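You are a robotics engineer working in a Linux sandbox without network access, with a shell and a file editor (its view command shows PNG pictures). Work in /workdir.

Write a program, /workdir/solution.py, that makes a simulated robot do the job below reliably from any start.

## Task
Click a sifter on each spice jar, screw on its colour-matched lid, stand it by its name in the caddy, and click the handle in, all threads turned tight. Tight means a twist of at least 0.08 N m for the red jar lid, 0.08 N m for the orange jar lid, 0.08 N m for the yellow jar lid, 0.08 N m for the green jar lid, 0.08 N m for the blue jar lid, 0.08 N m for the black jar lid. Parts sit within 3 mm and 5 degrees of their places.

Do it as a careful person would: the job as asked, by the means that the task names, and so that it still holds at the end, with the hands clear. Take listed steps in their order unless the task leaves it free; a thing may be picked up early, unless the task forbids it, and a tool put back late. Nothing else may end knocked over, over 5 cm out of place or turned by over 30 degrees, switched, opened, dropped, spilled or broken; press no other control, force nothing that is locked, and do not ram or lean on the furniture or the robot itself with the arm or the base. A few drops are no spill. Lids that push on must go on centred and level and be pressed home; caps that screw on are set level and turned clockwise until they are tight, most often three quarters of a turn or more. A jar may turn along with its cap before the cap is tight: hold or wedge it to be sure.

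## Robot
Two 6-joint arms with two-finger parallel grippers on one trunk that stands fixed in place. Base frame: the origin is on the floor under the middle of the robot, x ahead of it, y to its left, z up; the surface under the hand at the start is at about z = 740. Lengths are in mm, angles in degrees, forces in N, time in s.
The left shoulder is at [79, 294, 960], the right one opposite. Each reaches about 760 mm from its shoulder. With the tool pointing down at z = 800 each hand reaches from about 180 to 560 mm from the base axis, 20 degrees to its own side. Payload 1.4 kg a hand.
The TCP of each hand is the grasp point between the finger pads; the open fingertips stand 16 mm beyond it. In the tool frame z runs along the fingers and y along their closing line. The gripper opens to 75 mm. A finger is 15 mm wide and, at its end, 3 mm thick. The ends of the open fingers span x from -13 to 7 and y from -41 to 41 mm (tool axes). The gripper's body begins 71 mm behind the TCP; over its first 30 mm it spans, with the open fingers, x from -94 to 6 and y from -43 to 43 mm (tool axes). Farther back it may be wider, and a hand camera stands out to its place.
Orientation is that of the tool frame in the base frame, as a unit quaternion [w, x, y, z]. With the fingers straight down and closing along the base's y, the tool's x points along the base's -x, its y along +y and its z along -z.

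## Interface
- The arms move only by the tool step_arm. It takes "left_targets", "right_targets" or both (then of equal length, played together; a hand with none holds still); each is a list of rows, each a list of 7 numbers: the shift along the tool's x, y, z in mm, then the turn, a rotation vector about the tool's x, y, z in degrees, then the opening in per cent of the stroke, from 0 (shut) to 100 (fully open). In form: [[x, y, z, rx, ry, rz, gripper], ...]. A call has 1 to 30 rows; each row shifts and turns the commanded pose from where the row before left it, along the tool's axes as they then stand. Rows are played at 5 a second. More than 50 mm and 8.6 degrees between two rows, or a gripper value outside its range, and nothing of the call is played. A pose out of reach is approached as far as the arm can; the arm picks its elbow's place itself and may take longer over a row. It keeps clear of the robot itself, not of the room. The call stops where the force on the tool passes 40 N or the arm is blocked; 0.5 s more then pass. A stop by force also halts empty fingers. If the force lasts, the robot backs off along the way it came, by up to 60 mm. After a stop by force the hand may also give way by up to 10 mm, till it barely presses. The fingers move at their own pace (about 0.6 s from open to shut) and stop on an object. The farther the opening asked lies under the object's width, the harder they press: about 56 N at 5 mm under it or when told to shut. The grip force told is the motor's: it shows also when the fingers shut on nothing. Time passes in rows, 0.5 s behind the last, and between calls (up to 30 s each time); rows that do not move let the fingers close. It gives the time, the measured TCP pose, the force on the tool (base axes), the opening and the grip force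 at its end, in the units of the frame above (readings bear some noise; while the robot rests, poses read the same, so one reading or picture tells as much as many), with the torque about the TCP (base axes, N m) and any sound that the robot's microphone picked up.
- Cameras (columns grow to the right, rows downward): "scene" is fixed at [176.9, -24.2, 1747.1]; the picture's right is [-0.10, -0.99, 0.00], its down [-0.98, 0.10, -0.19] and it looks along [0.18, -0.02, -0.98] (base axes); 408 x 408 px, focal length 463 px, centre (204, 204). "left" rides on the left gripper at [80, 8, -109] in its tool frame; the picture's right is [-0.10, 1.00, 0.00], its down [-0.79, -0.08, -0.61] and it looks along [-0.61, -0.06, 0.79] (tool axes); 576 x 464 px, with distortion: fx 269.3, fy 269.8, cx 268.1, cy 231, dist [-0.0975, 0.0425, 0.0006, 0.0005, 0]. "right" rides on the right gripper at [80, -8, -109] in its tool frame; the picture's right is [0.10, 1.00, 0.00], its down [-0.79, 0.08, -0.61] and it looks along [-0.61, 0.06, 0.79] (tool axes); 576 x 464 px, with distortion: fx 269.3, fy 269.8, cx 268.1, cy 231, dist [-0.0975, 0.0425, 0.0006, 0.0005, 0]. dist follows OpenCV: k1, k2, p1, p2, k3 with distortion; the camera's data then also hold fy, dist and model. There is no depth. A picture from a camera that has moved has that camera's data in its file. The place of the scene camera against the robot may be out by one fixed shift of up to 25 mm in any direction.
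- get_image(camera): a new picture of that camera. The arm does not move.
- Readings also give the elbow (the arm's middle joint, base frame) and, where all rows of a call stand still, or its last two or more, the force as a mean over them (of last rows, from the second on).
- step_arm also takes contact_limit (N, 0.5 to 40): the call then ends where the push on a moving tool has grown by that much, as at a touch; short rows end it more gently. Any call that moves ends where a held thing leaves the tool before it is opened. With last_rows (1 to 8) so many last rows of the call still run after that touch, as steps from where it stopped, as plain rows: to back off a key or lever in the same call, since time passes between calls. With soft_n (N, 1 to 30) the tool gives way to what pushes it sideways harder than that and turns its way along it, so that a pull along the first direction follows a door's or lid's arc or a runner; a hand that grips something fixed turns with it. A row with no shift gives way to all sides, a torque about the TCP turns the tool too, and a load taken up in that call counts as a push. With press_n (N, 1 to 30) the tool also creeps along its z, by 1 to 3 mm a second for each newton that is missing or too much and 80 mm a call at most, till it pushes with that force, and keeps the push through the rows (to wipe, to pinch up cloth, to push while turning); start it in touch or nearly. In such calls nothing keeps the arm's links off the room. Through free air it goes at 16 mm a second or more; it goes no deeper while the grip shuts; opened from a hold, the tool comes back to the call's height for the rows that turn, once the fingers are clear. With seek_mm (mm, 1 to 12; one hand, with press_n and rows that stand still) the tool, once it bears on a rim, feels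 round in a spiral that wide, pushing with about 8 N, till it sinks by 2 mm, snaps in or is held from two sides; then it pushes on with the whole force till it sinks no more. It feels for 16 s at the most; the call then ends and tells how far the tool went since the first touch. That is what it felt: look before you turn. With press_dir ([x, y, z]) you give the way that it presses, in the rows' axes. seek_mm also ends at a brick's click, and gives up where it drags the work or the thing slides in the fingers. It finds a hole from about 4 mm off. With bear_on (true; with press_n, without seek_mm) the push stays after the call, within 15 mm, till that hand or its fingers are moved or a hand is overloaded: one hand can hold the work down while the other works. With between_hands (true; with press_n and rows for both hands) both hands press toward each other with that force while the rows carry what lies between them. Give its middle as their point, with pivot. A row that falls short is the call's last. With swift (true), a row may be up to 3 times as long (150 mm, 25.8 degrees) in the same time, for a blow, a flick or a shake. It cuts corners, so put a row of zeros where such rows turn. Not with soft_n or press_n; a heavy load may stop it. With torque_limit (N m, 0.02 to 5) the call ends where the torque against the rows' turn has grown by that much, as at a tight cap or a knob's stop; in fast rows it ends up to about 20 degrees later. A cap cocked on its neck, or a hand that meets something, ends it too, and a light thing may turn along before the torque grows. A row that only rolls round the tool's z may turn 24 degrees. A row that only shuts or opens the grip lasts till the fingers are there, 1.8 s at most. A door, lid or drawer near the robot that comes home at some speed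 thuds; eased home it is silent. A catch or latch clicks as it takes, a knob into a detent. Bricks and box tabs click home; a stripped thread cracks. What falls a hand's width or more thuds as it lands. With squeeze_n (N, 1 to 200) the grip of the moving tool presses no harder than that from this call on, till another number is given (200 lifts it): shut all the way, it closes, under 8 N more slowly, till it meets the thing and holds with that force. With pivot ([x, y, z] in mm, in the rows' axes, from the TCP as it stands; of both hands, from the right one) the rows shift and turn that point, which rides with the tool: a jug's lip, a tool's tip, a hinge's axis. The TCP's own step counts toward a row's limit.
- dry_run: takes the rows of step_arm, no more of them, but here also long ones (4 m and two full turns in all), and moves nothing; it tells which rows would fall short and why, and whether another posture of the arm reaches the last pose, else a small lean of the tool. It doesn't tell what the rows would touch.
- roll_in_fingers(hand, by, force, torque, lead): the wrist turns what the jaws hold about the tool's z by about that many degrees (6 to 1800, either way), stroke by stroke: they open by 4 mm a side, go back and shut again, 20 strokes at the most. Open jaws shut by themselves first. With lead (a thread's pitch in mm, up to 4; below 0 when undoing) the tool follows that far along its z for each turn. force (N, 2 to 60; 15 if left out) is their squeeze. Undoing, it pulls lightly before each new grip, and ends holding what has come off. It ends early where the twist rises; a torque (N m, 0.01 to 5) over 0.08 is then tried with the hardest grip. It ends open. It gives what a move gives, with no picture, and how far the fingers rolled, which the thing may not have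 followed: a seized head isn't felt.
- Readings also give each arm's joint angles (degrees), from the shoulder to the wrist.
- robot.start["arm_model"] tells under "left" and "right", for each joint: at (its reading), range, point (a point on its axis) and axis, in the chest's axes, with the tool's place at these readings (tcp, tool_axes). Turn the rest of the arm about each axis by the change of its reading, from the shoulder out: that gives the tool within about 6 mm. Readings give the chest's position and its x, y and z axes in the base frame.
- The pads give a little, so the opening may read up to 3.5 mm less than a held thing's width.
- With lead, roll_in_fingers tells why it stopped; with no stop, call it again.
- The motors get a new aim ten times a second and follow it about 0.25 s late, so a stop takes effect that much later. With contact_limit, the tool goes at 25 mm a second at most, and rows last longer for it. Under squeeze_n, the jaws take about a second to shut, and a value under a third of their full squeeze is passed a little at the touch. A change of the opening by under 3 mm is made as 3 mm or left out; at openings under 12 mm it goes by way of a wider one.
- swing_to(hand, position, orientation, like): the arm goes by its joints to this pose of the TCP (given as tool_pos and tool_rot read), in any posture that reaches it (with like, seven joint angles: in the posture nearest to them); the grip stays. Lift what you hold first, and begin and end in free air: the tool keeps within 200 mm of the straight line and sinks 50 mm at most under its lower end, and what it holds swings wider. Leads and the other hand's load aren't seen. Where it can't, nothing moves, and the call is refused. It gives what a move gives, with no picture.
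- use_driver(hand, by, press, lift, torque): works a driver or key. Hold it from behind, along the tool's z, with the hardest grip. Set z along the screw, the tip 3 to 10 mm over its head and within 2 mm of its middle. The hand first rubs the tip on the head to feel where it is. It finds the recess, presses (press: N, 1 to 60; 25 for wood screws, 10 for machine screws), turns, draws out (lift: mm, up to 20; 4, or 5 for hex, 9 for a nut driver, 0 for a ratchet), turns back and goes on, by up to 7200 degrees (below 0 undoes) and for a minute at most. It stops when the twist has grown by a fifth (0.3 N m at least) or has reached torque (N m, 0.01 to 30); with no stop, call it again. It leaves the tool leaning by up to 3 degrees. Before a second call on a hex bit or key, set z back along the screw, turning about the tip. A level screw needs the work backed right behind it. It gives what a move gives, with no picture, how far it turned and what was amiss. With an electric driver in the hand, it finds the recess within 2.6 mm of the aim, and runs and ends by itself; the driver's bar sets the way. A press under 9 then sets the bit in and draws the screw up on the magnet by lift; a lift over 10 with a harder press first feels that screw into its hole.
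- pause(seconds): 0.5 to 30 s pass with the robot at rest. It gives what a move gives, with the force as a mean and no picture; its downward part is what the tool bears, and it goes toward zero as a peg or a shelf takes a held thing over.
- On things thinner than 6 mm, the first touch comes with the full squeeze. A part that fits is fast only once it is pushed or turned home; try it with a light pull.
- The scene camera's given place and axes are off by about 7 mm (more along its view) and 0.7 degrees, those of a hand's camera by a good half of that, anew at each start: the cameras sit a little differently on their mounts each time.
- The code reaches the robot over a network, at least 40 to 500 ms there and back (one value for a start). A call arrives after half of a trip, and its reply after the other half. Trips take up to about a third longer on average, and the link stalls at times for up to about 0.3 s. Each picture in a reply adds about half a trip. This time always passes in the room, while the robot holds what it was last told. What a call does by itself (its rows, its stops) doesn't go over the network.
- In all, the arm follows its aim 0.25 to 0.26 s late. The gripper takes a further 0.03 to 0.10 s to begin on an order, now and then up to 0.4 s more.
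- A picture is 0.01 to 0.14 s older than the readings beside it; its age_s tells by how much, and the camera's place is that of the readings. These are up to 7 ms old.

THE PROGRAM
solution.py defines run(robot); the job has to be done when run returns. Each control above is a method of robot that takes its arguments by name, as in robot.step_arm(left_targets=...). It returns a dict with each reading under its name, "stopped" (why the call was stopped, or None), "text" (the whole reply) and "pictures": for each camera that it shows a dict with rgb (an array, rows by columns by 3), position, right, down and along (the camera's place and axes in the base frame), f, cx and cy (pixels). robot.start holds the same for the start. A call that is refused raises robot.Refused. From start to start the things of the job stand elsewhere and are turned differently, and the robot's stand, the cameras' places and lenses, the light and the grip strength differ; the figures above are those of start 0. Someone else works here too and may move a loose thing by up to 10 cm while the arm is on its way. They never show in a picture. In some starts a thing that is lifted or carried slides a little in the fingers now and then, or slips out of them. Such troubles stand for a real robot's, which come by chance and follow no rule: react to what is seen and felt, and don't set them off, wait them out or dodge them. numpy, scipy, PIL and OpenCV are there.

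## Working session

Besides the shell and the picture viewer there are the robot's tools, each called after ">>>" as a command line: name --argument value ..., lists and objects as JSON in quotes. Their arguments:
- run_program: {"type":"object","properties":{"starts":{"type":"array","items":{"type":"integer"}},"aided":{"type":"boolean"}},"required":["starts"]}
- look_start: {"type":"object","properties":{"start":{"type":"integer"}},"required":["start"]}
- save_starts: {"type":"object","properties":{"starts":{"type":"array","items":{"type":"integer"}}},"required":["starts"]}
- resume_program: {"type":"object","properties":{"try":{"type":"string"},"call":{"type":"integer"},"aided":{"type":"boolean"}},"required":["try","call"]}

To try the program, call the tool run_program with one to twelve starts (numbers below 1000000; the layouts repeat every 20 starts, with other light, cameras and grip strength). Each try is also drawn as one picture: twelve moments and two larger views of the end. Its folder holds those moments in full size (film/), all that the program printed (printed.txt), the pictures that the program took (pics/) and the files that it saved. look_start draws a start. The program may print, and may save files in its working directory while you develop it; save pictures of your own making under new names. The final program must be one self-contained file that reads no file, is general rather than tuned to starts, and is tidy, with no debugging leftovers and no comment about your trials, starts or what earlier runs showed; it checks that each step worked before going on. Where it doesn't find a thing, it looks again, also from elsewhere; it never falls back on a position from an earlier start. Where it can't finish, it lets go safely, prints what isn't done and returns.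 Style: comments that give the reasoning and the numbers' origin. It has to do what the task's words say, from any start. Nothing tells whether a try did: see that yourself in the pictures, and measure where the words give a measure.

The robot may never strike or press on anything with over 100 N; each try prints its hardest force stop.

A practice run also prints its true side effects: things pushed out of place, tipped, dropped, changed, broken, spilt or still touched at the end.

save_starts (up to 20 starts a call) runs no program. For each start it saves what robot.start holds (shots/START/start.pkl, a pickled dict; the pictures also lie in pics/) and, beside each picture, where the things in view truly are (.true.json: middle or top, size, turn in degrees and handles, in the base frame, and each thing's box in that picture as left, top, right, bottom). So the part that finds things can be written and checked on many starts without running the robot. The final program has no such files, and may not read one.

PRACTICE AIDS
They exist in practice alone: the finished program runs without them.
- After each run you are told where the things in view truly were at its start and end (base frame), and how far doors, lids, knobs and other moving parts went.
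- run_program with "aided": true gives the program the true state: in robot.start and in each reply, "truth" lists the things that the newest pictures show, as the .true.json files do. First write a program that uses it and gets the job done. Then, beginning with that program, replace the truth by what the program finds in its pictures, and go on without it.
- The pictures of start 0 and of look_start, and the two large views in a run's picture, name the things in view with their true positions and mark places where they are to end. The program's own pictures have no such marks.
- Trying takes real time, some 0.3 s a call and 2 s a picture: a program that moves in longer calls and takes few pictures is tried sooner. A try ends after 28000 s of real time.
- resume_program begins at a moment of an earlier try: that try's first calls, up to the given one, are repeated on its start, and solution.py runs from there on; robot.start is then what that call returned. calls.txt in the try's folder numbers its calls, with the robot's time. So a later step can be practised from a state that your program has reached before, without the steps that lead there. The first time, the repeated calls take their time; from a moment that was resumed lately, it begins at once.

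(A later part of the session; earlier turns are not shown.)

View /workdir/v/sc0.png

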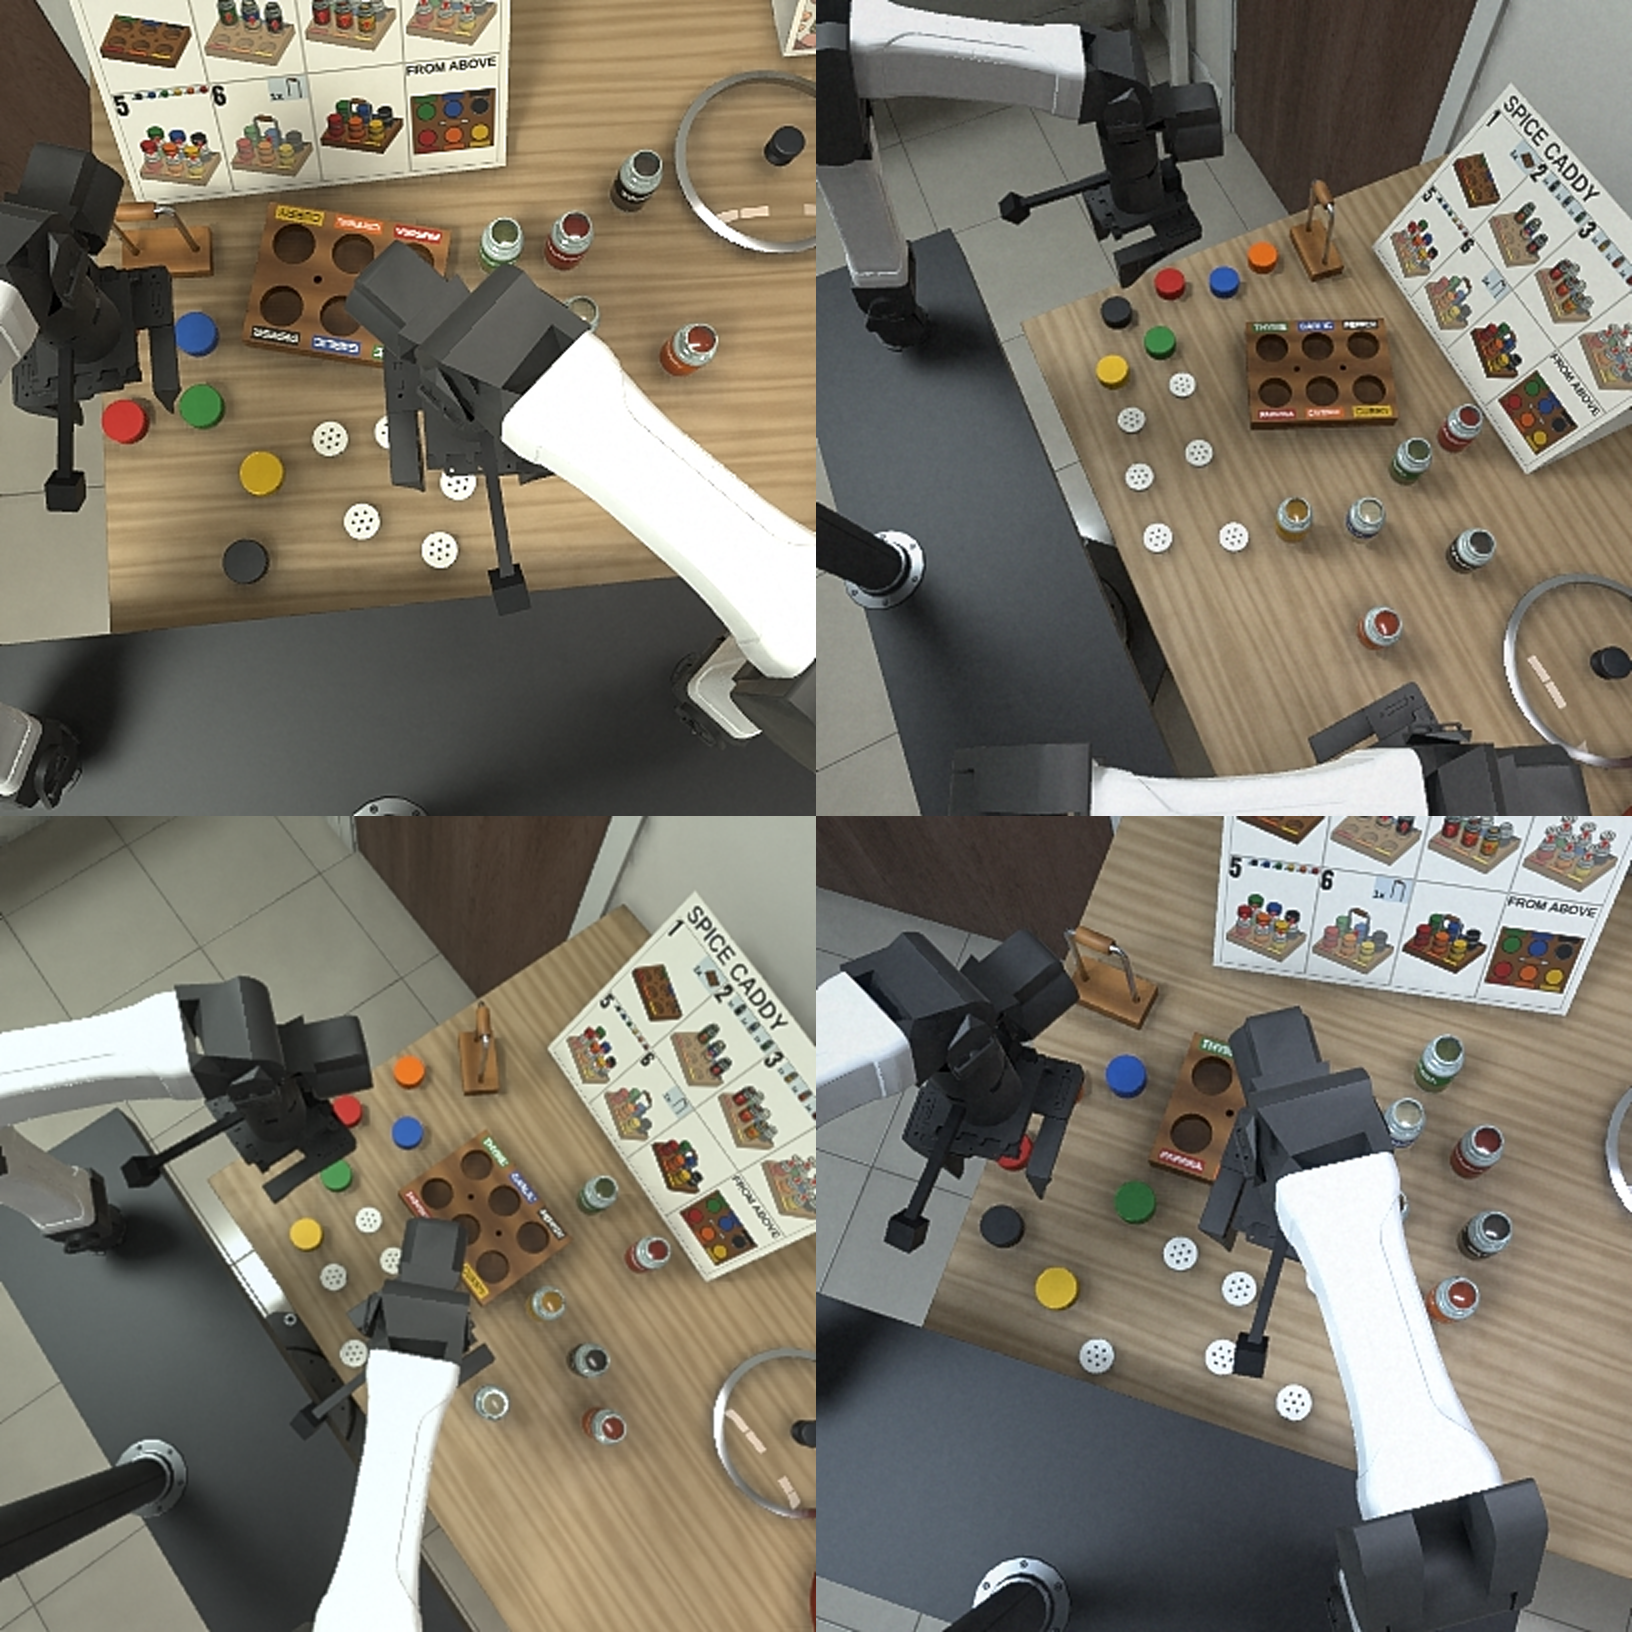

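View /workdir/v/sc4.png

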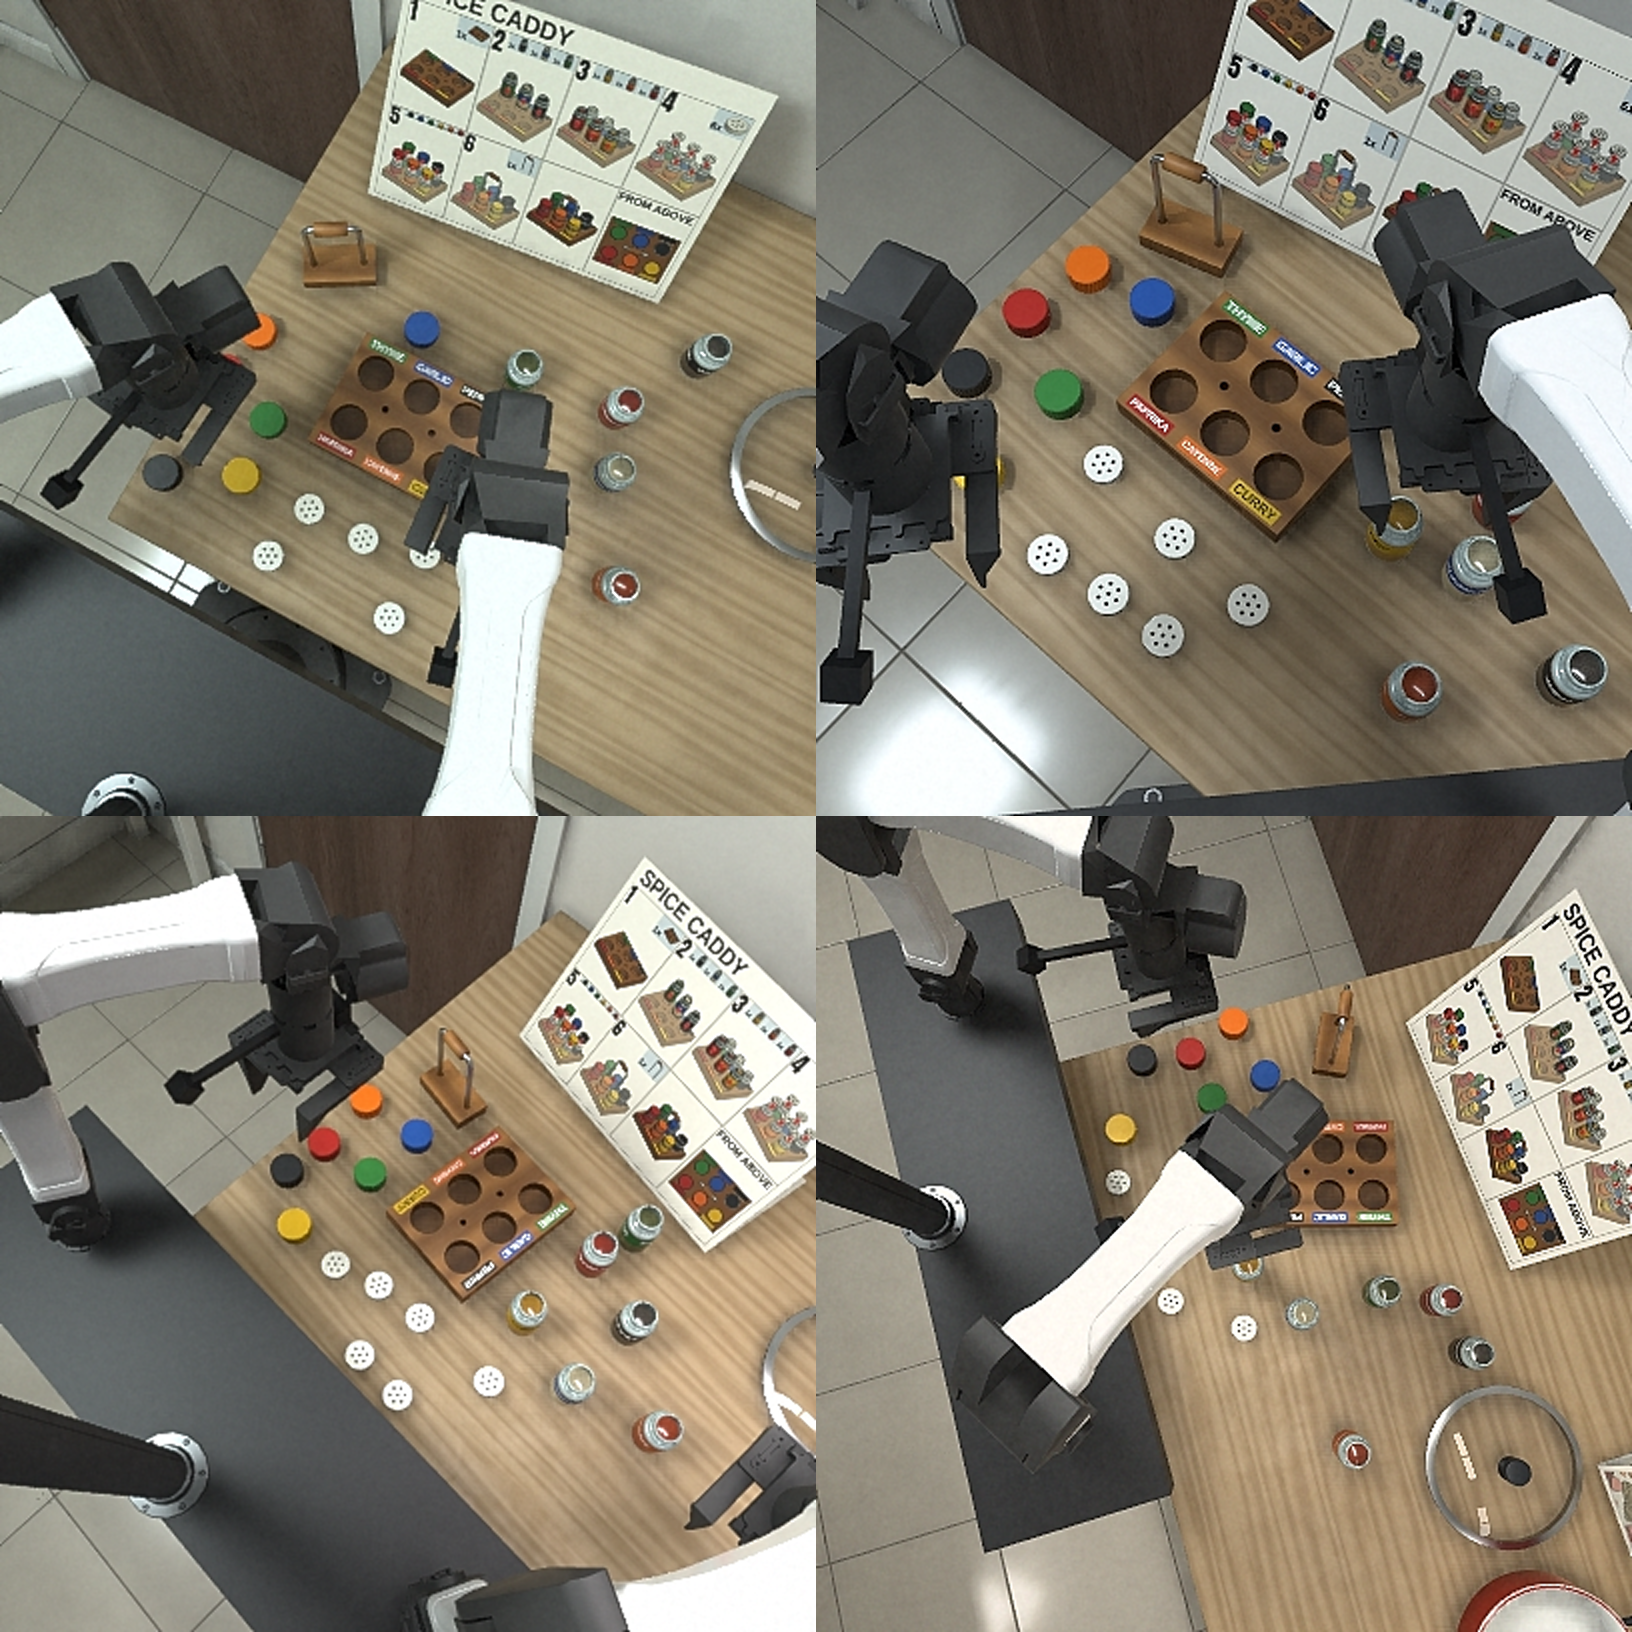

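```bash
cd /workdir; cat > tab.py <<'E'
import json,pickle,numpy as np
for s in range(20):
    d=pickle.load(open(f'shots/{s}/start.pkl','rb'))
    th={}
    for c in ('scene','left','right'):
        for t in json.load(open(f'shots/{s}/pics/000_{c}.true.json'))['things']:
            th[(t['name'],tuple(t['centre']))]=t
    p=d['pictures']['scene']
    print(s,'L',d['left_tool_pos'],'R',d['right_tool_pos'],'cam',p['position'],p['f'],'chest',d['chest position'], d['pictures']['left']['f'], d['pictures']['right']['f'])
    print('   ',' | '.join(f"{k[0].replace(' jar','').replace('spice ','')} {int(k[1][0])},{int(k[1][1])}"+(f",{int(k[1][2])} yaw{t['yaw']}" if 'caddy' in k[0] or 'handle' in k[0] else '') for k,t in sorted(th.items())))
names=set()
for s in range(20):
    for c in ('scene','left','right'):
        for t in json.load(open(f'shots/{s}/pics/000_{c}.true.json'))['things']:
            names.add((t['name'],tuple(t['size']),tuple(t.keys())))
for n in sorted(names): print(n)
E
python3 tab.py
```

```text
0 L [348.6, 185.1, 964.9] R [255.6, -92.7, 1011.1] cam [ 176.9  -24.2 1747.1] 462.6 chest [-0.2, -0.1, 960.0] 269.3 269.3
    cayenne 397,-361 | curry 343,-175 | garlic 438,-244 | green lid 390,163 | orange lid 492,251 | paprika 531,-250 | pepper 593,-334 | red lid 382,246 | sifter 214,-76 | sifter 251,3 | sifter 283,-103 | sifter 343,-101 | sifter 344,-38 | caddy 507,-5,755 yaw75.0 | thyme 531,-175 | yellow lid 312,104
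1 L [333.0, 211.1, 963.9] R [293.7, -414.1, 961.6] cam [ 211.3 -323.  1704. ] 360.2 chest [-0.1, -0.0, 959.9] 269.3 269.3
    cayenne 444,-298 | curry 415,-134 | garlic 496,-174 | green lid 370,193 | orange lid 576,262 | paprika 678,-122 | pepper 596,-268 | red lid 426,281 | sifter 249,-71 | sifter 261,16 | sifter 284,99 | sifter 339,-114 | sifter 348,12 | caddy 555,46,755 yaw-24.0 | thyme 592,-132 | yellow lid 289,178
2 L [275.4, 189.2, 1024.8] R [268.4, -53.3, 963.2] cam [ 285.2  -77.1 1738.7] 346.6 chest [0.0, -0.0, 960.0] 269.3 269.3
    cayenne 452,-288 | curry 488,-115 | garlic 347,-176 | green lid 357,213 | orange lid 538,283 | paprika 646,-143 | pepper 488,-208 | red lid 426,286 | sifter 232,-14 | sifter 270,91 | sifter 307,-85 | sifter 353,62 | sifter 371,-46 | caddy 496,36,755 yaw-90.0 | thyme 642,-34 | yellow lid 272,164
3 L [308.5, 126.9, 964.9] R [308.2, -127.0, 1001.1] cam [ 174.4 -128.5 1771.2] 457.3 chest [0.1, -0.0, 959.8] 269.3 269.3
    cayenne 364,-317 | curry 434,-221 | garlic 534,-212 | green lid 366,44 | orange lid 470,169 | paprika 531,-300 | pepper 442,-332 | red lid 381,197 | sifter 192,29 | sifter 210,-189 | sifter 233,-101 | sifter 309,-96 | sifter 349,-181 | caddy 492,-59,755 yaw-91.0 | thyme 617,-234 | yellow lid 248,93
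4 L [313.3, 122.9, 964.7] R [345.1, -191.3, 962.7] cam [ 321.2 -147.2 1793.5] 403.2 chest [-0.1, -0.1, 960.0] 269.3 269.3
    cayenne 418,-375 | curry 411,-237 | garlic 539,-315 | green lid 402,102 | orange lid 499,172 | paprika 619,-290 | pepper 730,-357 | red lid 431,181 | sifter 252,18 | sifter 256,-151 | sifter 326,-77 | sifter 338,-245 | sifter 346,-154 | caddy 481,-60,755 yaw-90.0 | thyme 604,-160 | yellow lid 324,96
5 L [305.9, 130.4, 1011.0] R [328.5, -218.4, 984.5] cam [ 131.2  -58.6 1710.8] 528.9 chest [0.1, 0.0, 960.0] 269.3 269.3
    cayenne 236,-221 | curry 380,-228 | garlic 338,-293 | green lid 551,75 | orange lid 691,41 | paprika 400,-331 | pepper 237,-359 | red lid 645,106 | sifter 308,-11 | sifter 328,-90 | sifter 350,36 | sifter 392,91 | sifter 397,-28 | caddy 514,-109,755 yaw-136.0 | thyme 501,-308 | yellow lid 478,154
6 L [292.5, 165.2, 1013.0] R [281.1, -434.4, 1003.6] cam [  96.8 -203.5 1743.6] 385.9 chest [-0.0, 0.0, 959.9] 269.3 269.3
    cayenne 391,-356 | curry 388,-146 | garlic 362,-248 | green lid 387,143 | orange lid 464,231 | paprika 512,-158 | pepper 476,-251 | red lid 373,223 | sifter 201,-101 | sifter 202,-31 | sifter 284,19 | sifter 292,-50 | sifter 296,-171 | caddy 455,-5,755 yaw175.0 | thyme 581,-175 | yellow lid 260,159
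7 L [295.5, 155.0, 994.8] R [300.8, -137.4, 996.3] cam [ 283.3 -249.1 1763.8] 336.7 chest [0.1, 0.1, 960.0] 269.3 269.3
    cayenne 410,-462 | curry 346,-175 | garlic 400,-264 | green lid 370,92 | orange lid 438,202 | paprika 600,-303 | pepper 616,-385 | red lid 359,173 | sifter 195,6 | sifter 223,-191 | sifter 237,-117 | sifter 316,-259 | sifter 329,-111 | caddy 504,-73,755 yaw164.0 | thyme 521,-266 | yellow lid 221,83
8 L [319.4, 103.1, 964.9] R [294.5, -156.6, 985.8] cam [  -6.6 -133.8 2051.3] 560.5 chest [-0.0, -0.1, 960.0] 269.3 269.3
    cayenne 429,-380 | curry 462,-271 | garlic 501,-370 | green lid 428,55 | orange lid 521,117 | paprika 581,-350 | pepper 452,-460 | red lid 438,122 | sifter 254,-39 | sifter 282,-150 | sifter 313,-258 | sifter 345,-116 | sifter 367,-181 | caddy 531,-105,755 yaw-25.0 | thyme 646,-268 | yellow lid 286,33
9 L [338.9, 254.1, 963.1] R [297.0, -413.5, 997.7] cam [ 256.5 -140.  1743.1] 369.6 chest [-0.1, 0.1, 960.1] 269.3 269.3
    cayenne 456,-289 | curry 416,-101 | garlic 533,-176 | green lid 384,161 | orange lid 511,281 | paprika 604,-193 | pepper 541,-268 | red lid 438,270 | sifter 249,94 | sifter 265,-15 | sifter 340,-32 | sifter 346,38 | sifter 374,-209 | caddy 523,57,755 yaw-90.0 | thyme 515,-99 | yellow lid 278,161
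10 L [313.4, 110.7, 985.5] R [303.0, -138.2, 984.0] cam [ 271.1 -224.3 1765.2] 337.6 chest [0.1, 0.1, 959.9] 269.3 269.3
    cayenne 336,-462 | curry 395,-248 | garlic 432,-377 | green lid 431,105 | orange lid 500,173 | paprika 570,-298 | pepper 575,-374 | red lid 410,173 | sifter 247,-62 | sifter 252,-218 | sifter 255,23 | sifter 331,-108 | sifter 353,-35 | caddy 535,-55,755 yaw-35.0 | thyme 657,-270 | yellow lid 280,102
11 L [320.7, 233.6, 991.0] R [267.2, -45.3, 964.8] cam [ 238.3 -138.4 1738.7] 338.7 chest [0.0, -0.0, 960.0] 269.3 269.3
    cayenne 317,-310 | curry 391,-143 | garlic 409,-292 | green lid 390,187 | orange lid 435,273 | paprika 531,-202 | pepper 517,-283 | red lid 366,272 | sifter 198,61 | sifter 221,-61 | sifter 251,-171 | sifter 300,-85 | sifter 326,-154 | caddy 455,39,755 yaw-171.0 | thyme 539,-110 | yellow lid 245,214
12 L [246.6, 112.2, 1020.6] R [311.3, -116.8, 991.3] cam [ 313.2   -6.  1730.8] 346.6 chest [0.1, -0.0, 960.0] 269.3 269.3
    cayenne 369,-349 | curry 443,-239 | garlic 516,-258 | green lid 398,97 | orange lid 542,179 | paprika 595,-280 | pepper 501,-363 | red lid 397,174 | sifter 243,-10 | sifter 247,-76 | sifter 309,-163 | sifter 321,-99 | sifter 372,-225 | caddy 473,-61,755 yaw-82.0 | thyme 618,-159 | yellow lid 311,69
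13 L [302.5, 144.1, 963.7] R [280.0, -436.0, 958.9] cam [ 337.1 -366.3 1720.4] 373.1 chest [-0.0, 0.0, 960.0] 269.3 269.3
    cayenne 410,-289 | curry 492,-160 | garlic 507,-285 | green lid 462,165 | orange lid 545,220 | paprika 675,-233 | pepper 579,-270 | red lid 444,245 | sifter 320,-104 | sifter 324,39 | sifter 325,-37 | sifter 395,-107 | sifter 416,-20 | caddy 570,3,755 yaw-97.0 | thyme 681,-157 | yellow lid 348,138
14 L [339.2, 201.3, 963.3] R [290.2, -418.5, 964.2] cam [ 212.1 -178.6 1703.9] 397.7 chest [0.1, 0.2, 960.1] 269.3 269.3
    cayenne 373,-254 | curry 472,-126 | garlic 502,-211 | green lid 432,195 | orange lid 558,252 | paprika 659,-173 | pepper 586,-291 | red lid 423,284 | sifter 257,159 | sifter 280,-53 | sifter 311,-167 | sifter 350,4 | sifter 392,-130 | caddy 568,38,755 yaw-5.0 | thyme 576,-129 | yellow lid 344,192
15 L [309.5, 242.1, 963.0] R [288.1, -422.8, 958.7] cam [ 249.3 -164.6 1759.6] 354.5 chest [0.1, 0.0, 960.0] 269.3 269.3
    cayenne 373,-310 | curry 382,-130 | garlic 461,-250 | green lid 434,189 | orange lid 513,279 | paprika 536,-227 | pepper 609,-184 | red lid 430,277 | sifter 257,-84 | sifter 262,-3 | sifter 305,-147 | sifter 344,28 | sifter 345,-48 | caddy 534,32,755 yaw-2.0 | thyme 687,-123 | yellow lid 299,173
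16 L [297.9, 260.9, 963.2] R [306.7, -381.7, 983.2] cam [ 190.9 -178.9 1728.5] 381.9 chest [-0.0, 0.1, 960.1] 269.3 269.3
    cayenne 329,-115 | curry 462,-81 | garlic 462,-152 | green lid 343,240 | orange lid 467,331 | paprika 572,-149 | pepper 573,-236 | red lid 388,347 | sifter 221,-71 | sifter 221,77 | sifter 229,164 | sifter 307,13 | sifter 319,71 | caddy 441,75,755 yaw-91.0 | thyme 577,-33 | yellow lid 251,238
17 L [321.7, 229.2, 964.3] R [284.7, -429.2, 961.3] cam [ 218.2 -252.2 1732.1] 343.8 chest [0.1, 0.0, 960.0] 269.3 269.3
    cayenne 352,-342 | curry 467,-153 | garlic 427,-278 | green lid 339,140 | orange lid 436,234 | paprika 608,-261 | pepper 522,-273 | red lid 360,235 | sifter 234,-26 | sifter 263,-94 | sifter 273,-163 | sifter 336,-43 | sifter 343,-125 | caddy 507,11,755 yaw-16.0 | thyme 582,-163 | yellow lid 260,169
18 L [333.5, 214.1, 958.3] R [289.0, -417.0, 960.7] cam [ 274.4  -95.  1775.9] 401.5 chest [-0.0, -0.1, 960.1] 269.3 269.3
    cayenne 368,-285 | curry 461,-124 | garlic 501,-218 | green lid 421,213 | orange lid 477,309 | paprika 575,-145 | pepper 622,-231 | red lid 398,301 | sifter 249,34 | sifter 261,-49 | sifter 282,-153 | sifter 329,-92 | sifter 370,28 | caddy 505,35,755 yaw-96.0 | thyme 644,-145 | yellow lid 335,177
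19 L [301.7, 141.1, 963.1] R [264.8, -460.7, 983.0] cam [ 238.  -380.1 1746.4] 354.2 chest [-0.1, -0.1, 960.0] 269.3 269.3
    cayenne 423,-378 | curry 437,-247 | garlic 503,-344 | green lid 430,104 | orange lid 528,169 | paprika 601,-305 | pepper 703,-386 | red lid 421,183 | sifter 262,-2 | sifter 264,-181 | sifter 290,-68 | sifter 362,-87 | sifter 373,-188 | caddy 512,-68,755 yaw-93.0 | thyme 543,-226 | yellow lid 303,112
('cayenne jar', (45.0, 45.0, 80.0), ('name', 'centre', 'size', 'yaw', 'tilt', 'foot_top_z'))
('cayenne jar', (45.0, 45.0, 80.0), ('name', 'centre', 'size', 'yaw', 'tilt', 'foot_top_z', 'box'))
('curry jar', (45.0, 45.0, 80.0), ('name', 'centre', 'size', 'yaw', 'tilt', 'foot_top_z'))
('curry jar', (45.0, 45.0, 80.0), ('name', 'centre', 'size', 'yaw', 'tilt', 'foot_top_z', 'box'))
('garlic jar', (45.0, 45.0, 80.0), ('name', 'centre', 'size', 'yaw', 'tilt', 'foot_top_z'))
('garlic jar', (45.0, 45.0, 80.0), ('name', 'centre', 'size', 'yaw', 'tilt', 'foot_top_z', 'box'))
('green jar lid', (46.0, 46.0, 22.0), ('name', 'centre', 'size', 'yaw', 'tilt', 'foot_top_z'))
('green jar lid', (46.0, 46.0, 22.0), ('name', 'centre', 'size', 'yaw', 'tilt', 'foot_top_z', 'box'))
('orange jar lid', (46.0, 46.0, 22.0), ('name', 'centre', 'size', 'yaw', 'tilt', 'foot_top_z'))
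('orange jar lid', (46.0, 46.0, 22.0), ('name', 'centre', 'size', 'yaw', 'tilt', 'foot_top_z', 'box'))
('paprika jar', (45.0, 45.0, 80.0), ('name', 'centre', 'size', 'yaw', 'tilt', 'foot_top_z'))
('paprika jar', (45.0, 45.0, 80.0), ('name', 'centre', 'size', 'yaw', 'tilt', 'foot_top_z', 'box'))
('pepper jar', (45.0, 45.0, 80.0), ('name', 'centre', 'size', 'yaw', 'tilt', 'foot_top_z'))
('pepper jar', (45.0, 45.0, 80.0), ('name', 'centre', 'size', 'yaw', 'tilt', 'foot_top_z', 'box'))
('red jar lid', (46.0, 46.0, 22.0), ('name', 'centre', 'size', 'yaw', 'tilt', 'foot_top_z'))
('red jar lid', (46.0, 46.0, 22.0), ('name', 'centre', 'size', 'yaw', 'tilt', 'foot_top_z', 'box'))
('sifter', (38.0, 38.0, 9.0), ('name', 'centre', 'size', 'yaw', 'tilt', 'foot_top_z'))
('sifter', (38.0, 38.0, 9.0), ('name', 'centre', 'size', 'yaw', 'tilt', 'foot_top_z', 'box'))
('spice caddy', (204.0, 160.0, 30.0), ('name', 'centre', 'size', 'yaw', 'tilt', 'foot_top_z', 'box'))
('thyme jar', (45.0, 45.0, 80.0), ('name', 'centre', 'size', 'yaw', 'tilt', 'foot_top_z'))
('thyme jar', (45.0, 45.0, 80.0), ('name', 'centre', 'size', 'yaw', 'tilt', 'foot_top_z', 'box'))
('yellow jar lid', (46.0, 46.0, 22.0), ('name', 'centre', 'size', 'yaw', 'tilt', 'foot_top_z'))
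('yellow jar lid', (46.0, 46.0, 22.0), ('name', 'centre', 'size', 'yaw', 'tilt', 'foot_top_z', 'box'))
```

>>> look_start --start 1

```text
clock: 0.0
left_tool_pos: [333.0, 211.1, 963.9]
left_tool_rot: [-0.001, 0.001, 1.0, -0.002]
left_ft_force: [-0.2, 0.7, -1.0]
left_torque: [-0.01, -0.02, -0.01]
left_grip_width: 75.0
left_grip_force: 0.1
left_joint angles: [15.6, 12.6, 0.0, 94.3, 73.2, 89.7, 15.5]
left_elbow: [135.1, 278.9, 1218.0]
right_tool_pos: [293.7, -414.1, 961.6]
right_tool_rot: [-0.002, 0.003, 1.0, -0.008]
right_ft_force: [-0.4, -0.2, -0.1]
right_torque: [0.0, 0.0, 0.0]
right_grip_width: 75.0
right_grip_force: 0.2
right_joint angles: [-21.9, 6.2, 0.0, 102.3, 71.4, 90.9, -21.6]
right_elbow: [104.9, -318.1, 1222.1]
chest position: [-0.1, -0.0, 959.9]
chest axes: [[1.0, 0.0, 0.0], [0.0, 1.0, 0.0], [0.0, 0.0, 1.0]]
pictures: runs/002_start1/pics/000_scene.png, runs/002_start1/pics/000_right.png, runs/002_start1/pics/000_left.png
```

```bash
cd /workdir; ls -R runs; python3 -c "
import cv2, numpy as np
a=cv2.imread('runs/002_start1/pics/000_scene.png'); a=cv2.resize(a,(928,928),interpolation=cv2.INTER_CUBIC)
b=np.vstack([cv2.imread('shots/1/pics/000_left.png'),cv2.imread('shots/5/pics/000_left.png')])
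cv2.imwrite('v/a.png',np.hstack([a,b]))
a=cv2.imread('shots/4/pics/000_scene.png')[0:160,180:400]
cv2.imwrite('v/b.png',cv2.resize(a,None,fx=6,fy=6,interpolation=cv2.INTER_CUBIC))
"
```

```text
runs:
002_start1

runs/002_start1:
pics

runs/002_start1/pics:
000_left.json
000_left.png
000_right.json
000_right.png
000_scene.json
000_scene.png
```

View /workdir/v/a.png

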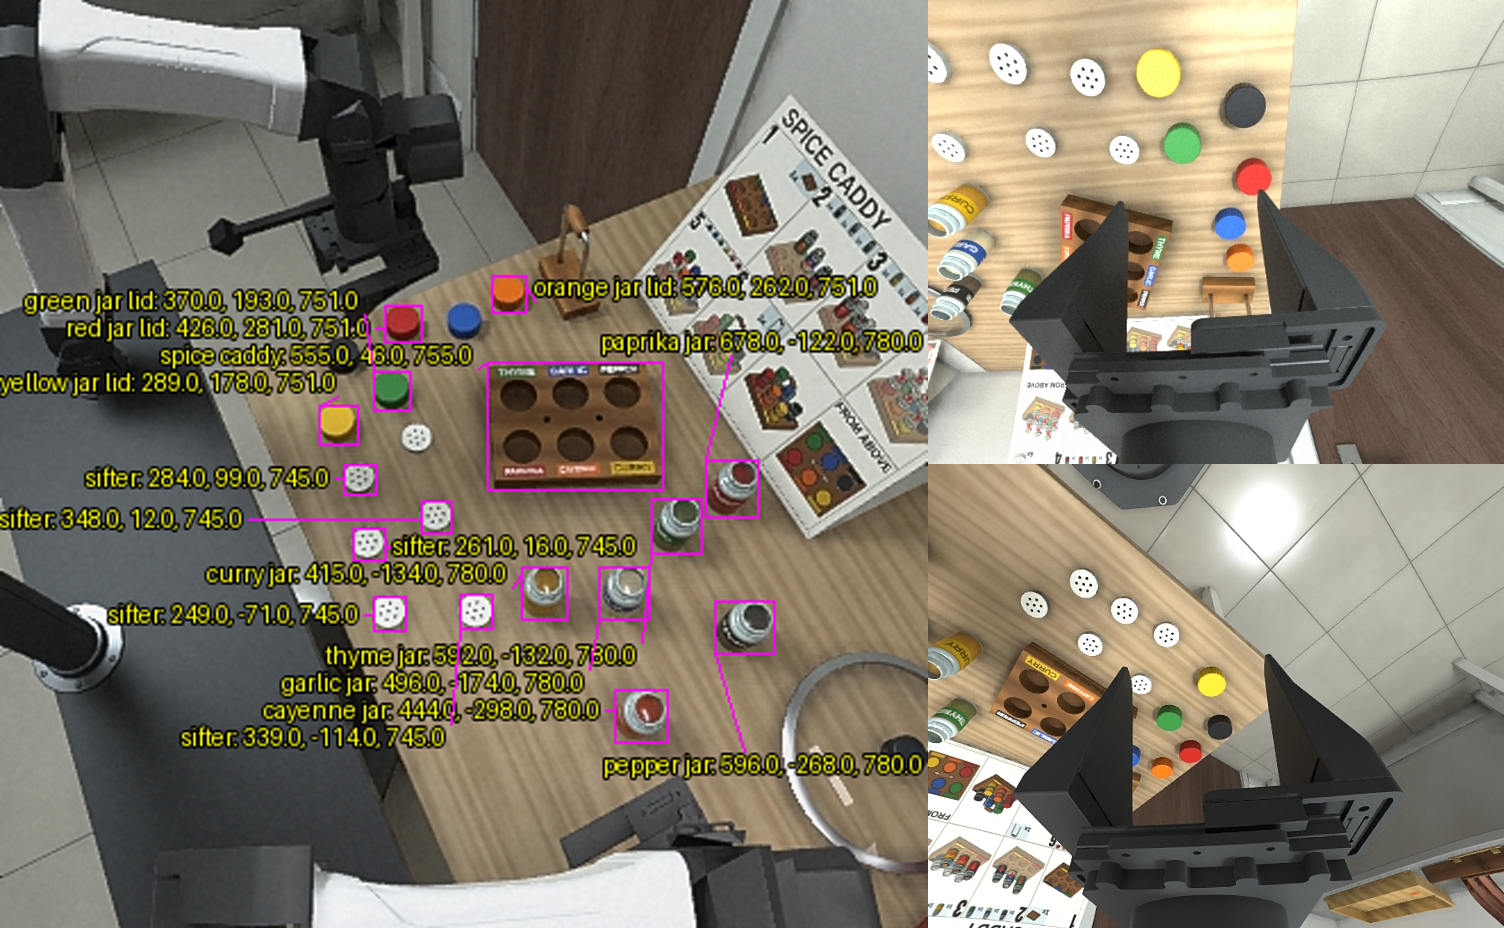

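View /workdir/v/b.png

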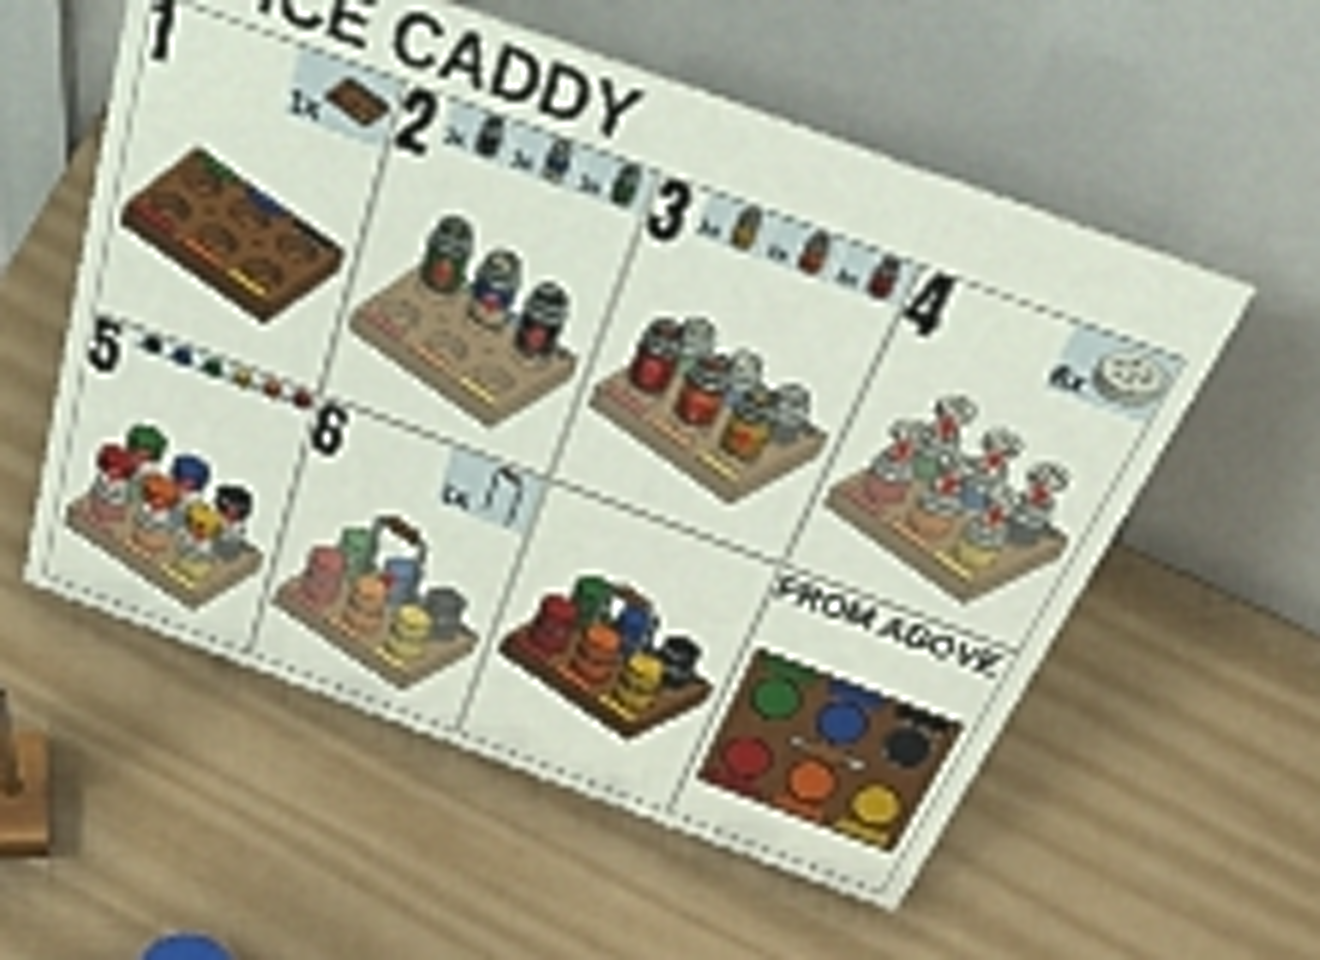

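```bash
cd /workdir; cat > solution.py <<'E'
import time, os, sys, json
import numpy as np
def show(tag, r):
    print('==', tag, 'pics', list(r.get('pictures', {}).keys()), 'keys', [k for k in r.keys()])
    print(r['text'])
    if 'truth' in r: print('truth', json.dumps(r['truth'])[:6000])
def run(robot):
    print(os.getcwd(), os.listdir('.'), os.path.exists('/workdir/tab.py'), os.cpu_count(), sys.version)
    print([m for m in dir(robot) if not m.startswith('_')])
    show('start', robot.start)
    t=time.time()
    r=robot.step_arm(left_targets=[[0,10,0,0,0,0,100]]*5, right_targets=[[0,-40,0,0,0,0,100]]*5)
    r.pop('truth',None); show('step', r); print(time.time()-t); t=time.time()
    r=robot.get_image(camera='scene'); show('img', r); print(time.time()-t); t=time.time()
    r=robot.dry_run(left_targets=[[-400,0,100,0,0,0,100]]); r.pop('truth',None); show('dry', r); print(time.time()-t); t=time.time()
    r=robot.pause(seconds=0.5); r.pop('truth',None); show('pause', r); print(time.time()-t); t=time.time()
    r=robot.swing_to(hand='left', position=[400,200,900], orientation=[0,0,1,0]); r.pop('truth',None); show('swing', r); print(time.time()-t); t=time.time()
    r=robot.get_image(camera='left'); r.pop('truth',None); show('img', r); print(time.time()-t); t=time.time()
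    r=robot.step_arm(left_targets=[[0,0,0,0,0,0,0]]); r.pop('truth',None); show('step', r); print(time.time()-t); t=time.time()
    r=robot.roll_in_fingers(hand='left', by=200, force=15, torque=0.15, lead=3); r.pop('truth',None); show('roll', r); print(time.time()-t); t=time.time()
E
```

```text
(no output)
```

>>> run_program --starts '[0]' --aided true

```text
start 0: the program ran to its end; ended at 8 s after 8 calls; force stops 0; side effects: none; picture: runs/003_start0/film.png
truly, at the start (base frame, mm): spice caddy middle [507.0, -5.0, 755.0], turned 75.0 degrees; paprika jar middle [531.0, -250.0, 780.0], turned -115.0 degrees; cayenne jar middle [397.0, -361.0, 780.0], turned -12.0 degrees; curry jar middle [343.0, -175.0, 780.0], turned 26.0 degrees; thyme jar middle [531.0, -175.0, 780.0], turned -115.0 degrees; garlic jar middle [438.0, -244.0, 780.0], turned -80.0 degrees; pepper jar middle [593.0, -334.0, 780.0], turned -76.0 degrees; sifter middle [343.0, -101.0, 745.0], turned -4.0 degrees; red jar lid middle [382.0, 246.0, 751.0], turned 167.0 degrees; sifter middle [283.0, -103.0, 745.0], turned -78.0 degrees; orange jar lid middle [492.0, 251.0, 751.0], turned 24.0 degrees; sifter middle [214.0, -76.0, 745.0], turned -71.0 degrees; yellow jar lid middle [312.0, 104.0, 751.0], turned 27.0 degrees; sifter middle [344.0, -38.0, 745.0], turned -86.0 degrees; green jar lid middle [390.0, 163.0, 751.0], turned 0.0 degrees; sifter middle [251.0, 3.0, 745.0], turned -86.0 degrees
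truly, at the end (base frame, mm): spice caddy middle [507.0, -5.0, 755.0], turned 75.0 degrees; paprika jar middle [531.0, -250.0, 780.0], turned -115.0 degrees; cayenne jar middle [397.0, -361.0, 780.0], turned -12.0 degrees; curry jar middle [343.0, -175.0, 780.0], turned 26.0 degrees; thyme jar middle [531.0, -175.0, 780.0], turned -115.0 degrees; garlic jar middle [438.0, -244.0, 780.0], turned -80.0 degrees; pepper jar middle [593.0, -334.0, 780.0], turned -76.0 degrees; sifter middle [343.0, -101.0, 745.0], turned -4.0 degrees; red jar lid middle [382.0, 246.0, 751.0], turned 167.0 degrees; sifter middle [283.0, -103.0, 745.0], turned -78.0 degrees; orange jar lid middle [492.0, 251.0, 751.0], turned 24.0 degrees; sifter middle [214.0, -76.0, 745.0], turned -71.0 degrees; yellow jar lid middle [312.0, 104.0, 751.0], turned 27.0 degrees; sifter middle [344.0, -38.0, 745.0], turned -86.0 degrees; green jar lid middle [390.0, 163.0, 751.0], turned 0.0 degrees; sifter middle [251.0, 3.0, 745.0], turned -86.0 degrees
ce', 'left_torque', 'left_grip_width', 'left_grip_force', 'left_joint angles', 'left_elbow', 'right_tool_pos', 'right_tool_rot', 'right_ft_force', 'right_mean force', 'right_torque', 'right_grip_width', 'right_grip_force', 'right_joint angles', 'right_elbow', "left joints allow a turn about the tool's z of", 'chest position', 'chest axes', 'pictures']
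clock: 6.2
left_tool_pos: [398.0, 201.0, 901.4]
left_tool_rot: [0.0, 0.002, 1.0, -0.001]
left_ft_force: [-2.0, 0.6, -0.8]
left_mean force: [-1.81, 0.8, -0.21]
left_torque: [-0.06, 0.02, -0.04]
left_grip_width: 0.0
left_grip_force: 39.5
left_joint angles: [14.5, 28.8, 0.0, 86.2, 64.9, 89.9, 14.3]
left_elbow: [202.9, 263.0, 1191.1]
right_tool_pos: [257.8, -293.6, 1009.0]
right_tool_rot: [-0.001, 0.0, 1.0, 0.001]
right_ft_force: [1.1, 0.9, 0.9]
right_mean force: [1.39, 0.21, 1.02]
right_torque: [-0.02, -0.02, -0.01]
right_grip_width: 74.9
right_grip_force: 0.1
right_joint angles: [1.5, -6.2, 0.0, 103.8, 82.4, 89.9, 1.5]
right_elbow: [52.1, -300.1, 1221.8]
left joints allow a turn about the tool's z of: [140.0, -100.0]
chest position: [-0.2, -0.1, 960.0]
chest axes: [[1.0, 0.0, 0.0], [0.0, 1.0, 0.0], [0.0, 0.0, 1.0]]
1.0691063404083252
== roll pics [] keys ['stopped', 'text', 'clock', 'left_tool_pos', 'left_tool_rot', 'left_ft_force', 'left_mean force', 'left_torque', 'left_grip_width', 'left_grip_force', 'left_joint angles', 'left_elbow', 'right_tool_pos', 'right_tool_rot', 'right_ft_force', 'right_mean force', 'right_torque', 'right_grip_width', 'right_grip_force', 'right_joint angles', 'right_elbow', 'chest position', 'chest axes', 'fingers rolled', 'strokes', 'pictures']
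clock: 8.4
left_tool_pos: [398.1, 200.9, 901.4]
left_tool_rot: [0.0, 0.002, 1.0, -0.001]
left_ft_force: [-1.5, 0.4, -0.1]
left_mean force: [-1.51, 0.72, -0.33]
left_torque: [0.02, 0.02, 0.0]
left_grip_width: 0.0
left_grip_force: 40.0
left_joint angles: [14.5, 28.9, 0.0, 86.2, 64.9, 89.9, 14.3]
left_elbow: [202.9, 263.0, 1191.1]
right_tool_pos: [257.7, -293.6, 1008.9]
right_tool_rot: [-0.001, 0.0, 1.0, 0.001]
right_ft_force: [1.3, 1.2, 0.8]
right_mean force: [1.41, 0.31, 0.76]
right_torque: [-0.06, -0.03, -0.06]
right_grip_width: 74.9
right_grip_force: 0.1
right_joint angles: [1.5, -6.2, 0.0, 103.9, 82.4, 89.9, 1.5]
right_elbow: [51.1, -300.0, 1222.1]
chest position: [-0.2, -0.1, 960.0]
chest axes: [[1.0, 0.0, 0.0], [0.0, 1.0, 0.0], [0.0, 0.0, 1.0]]
fingers rolled: 0.0
strokes: 0
stopped: the jaws are shut, and hold nothing
1.7376983165740967
```

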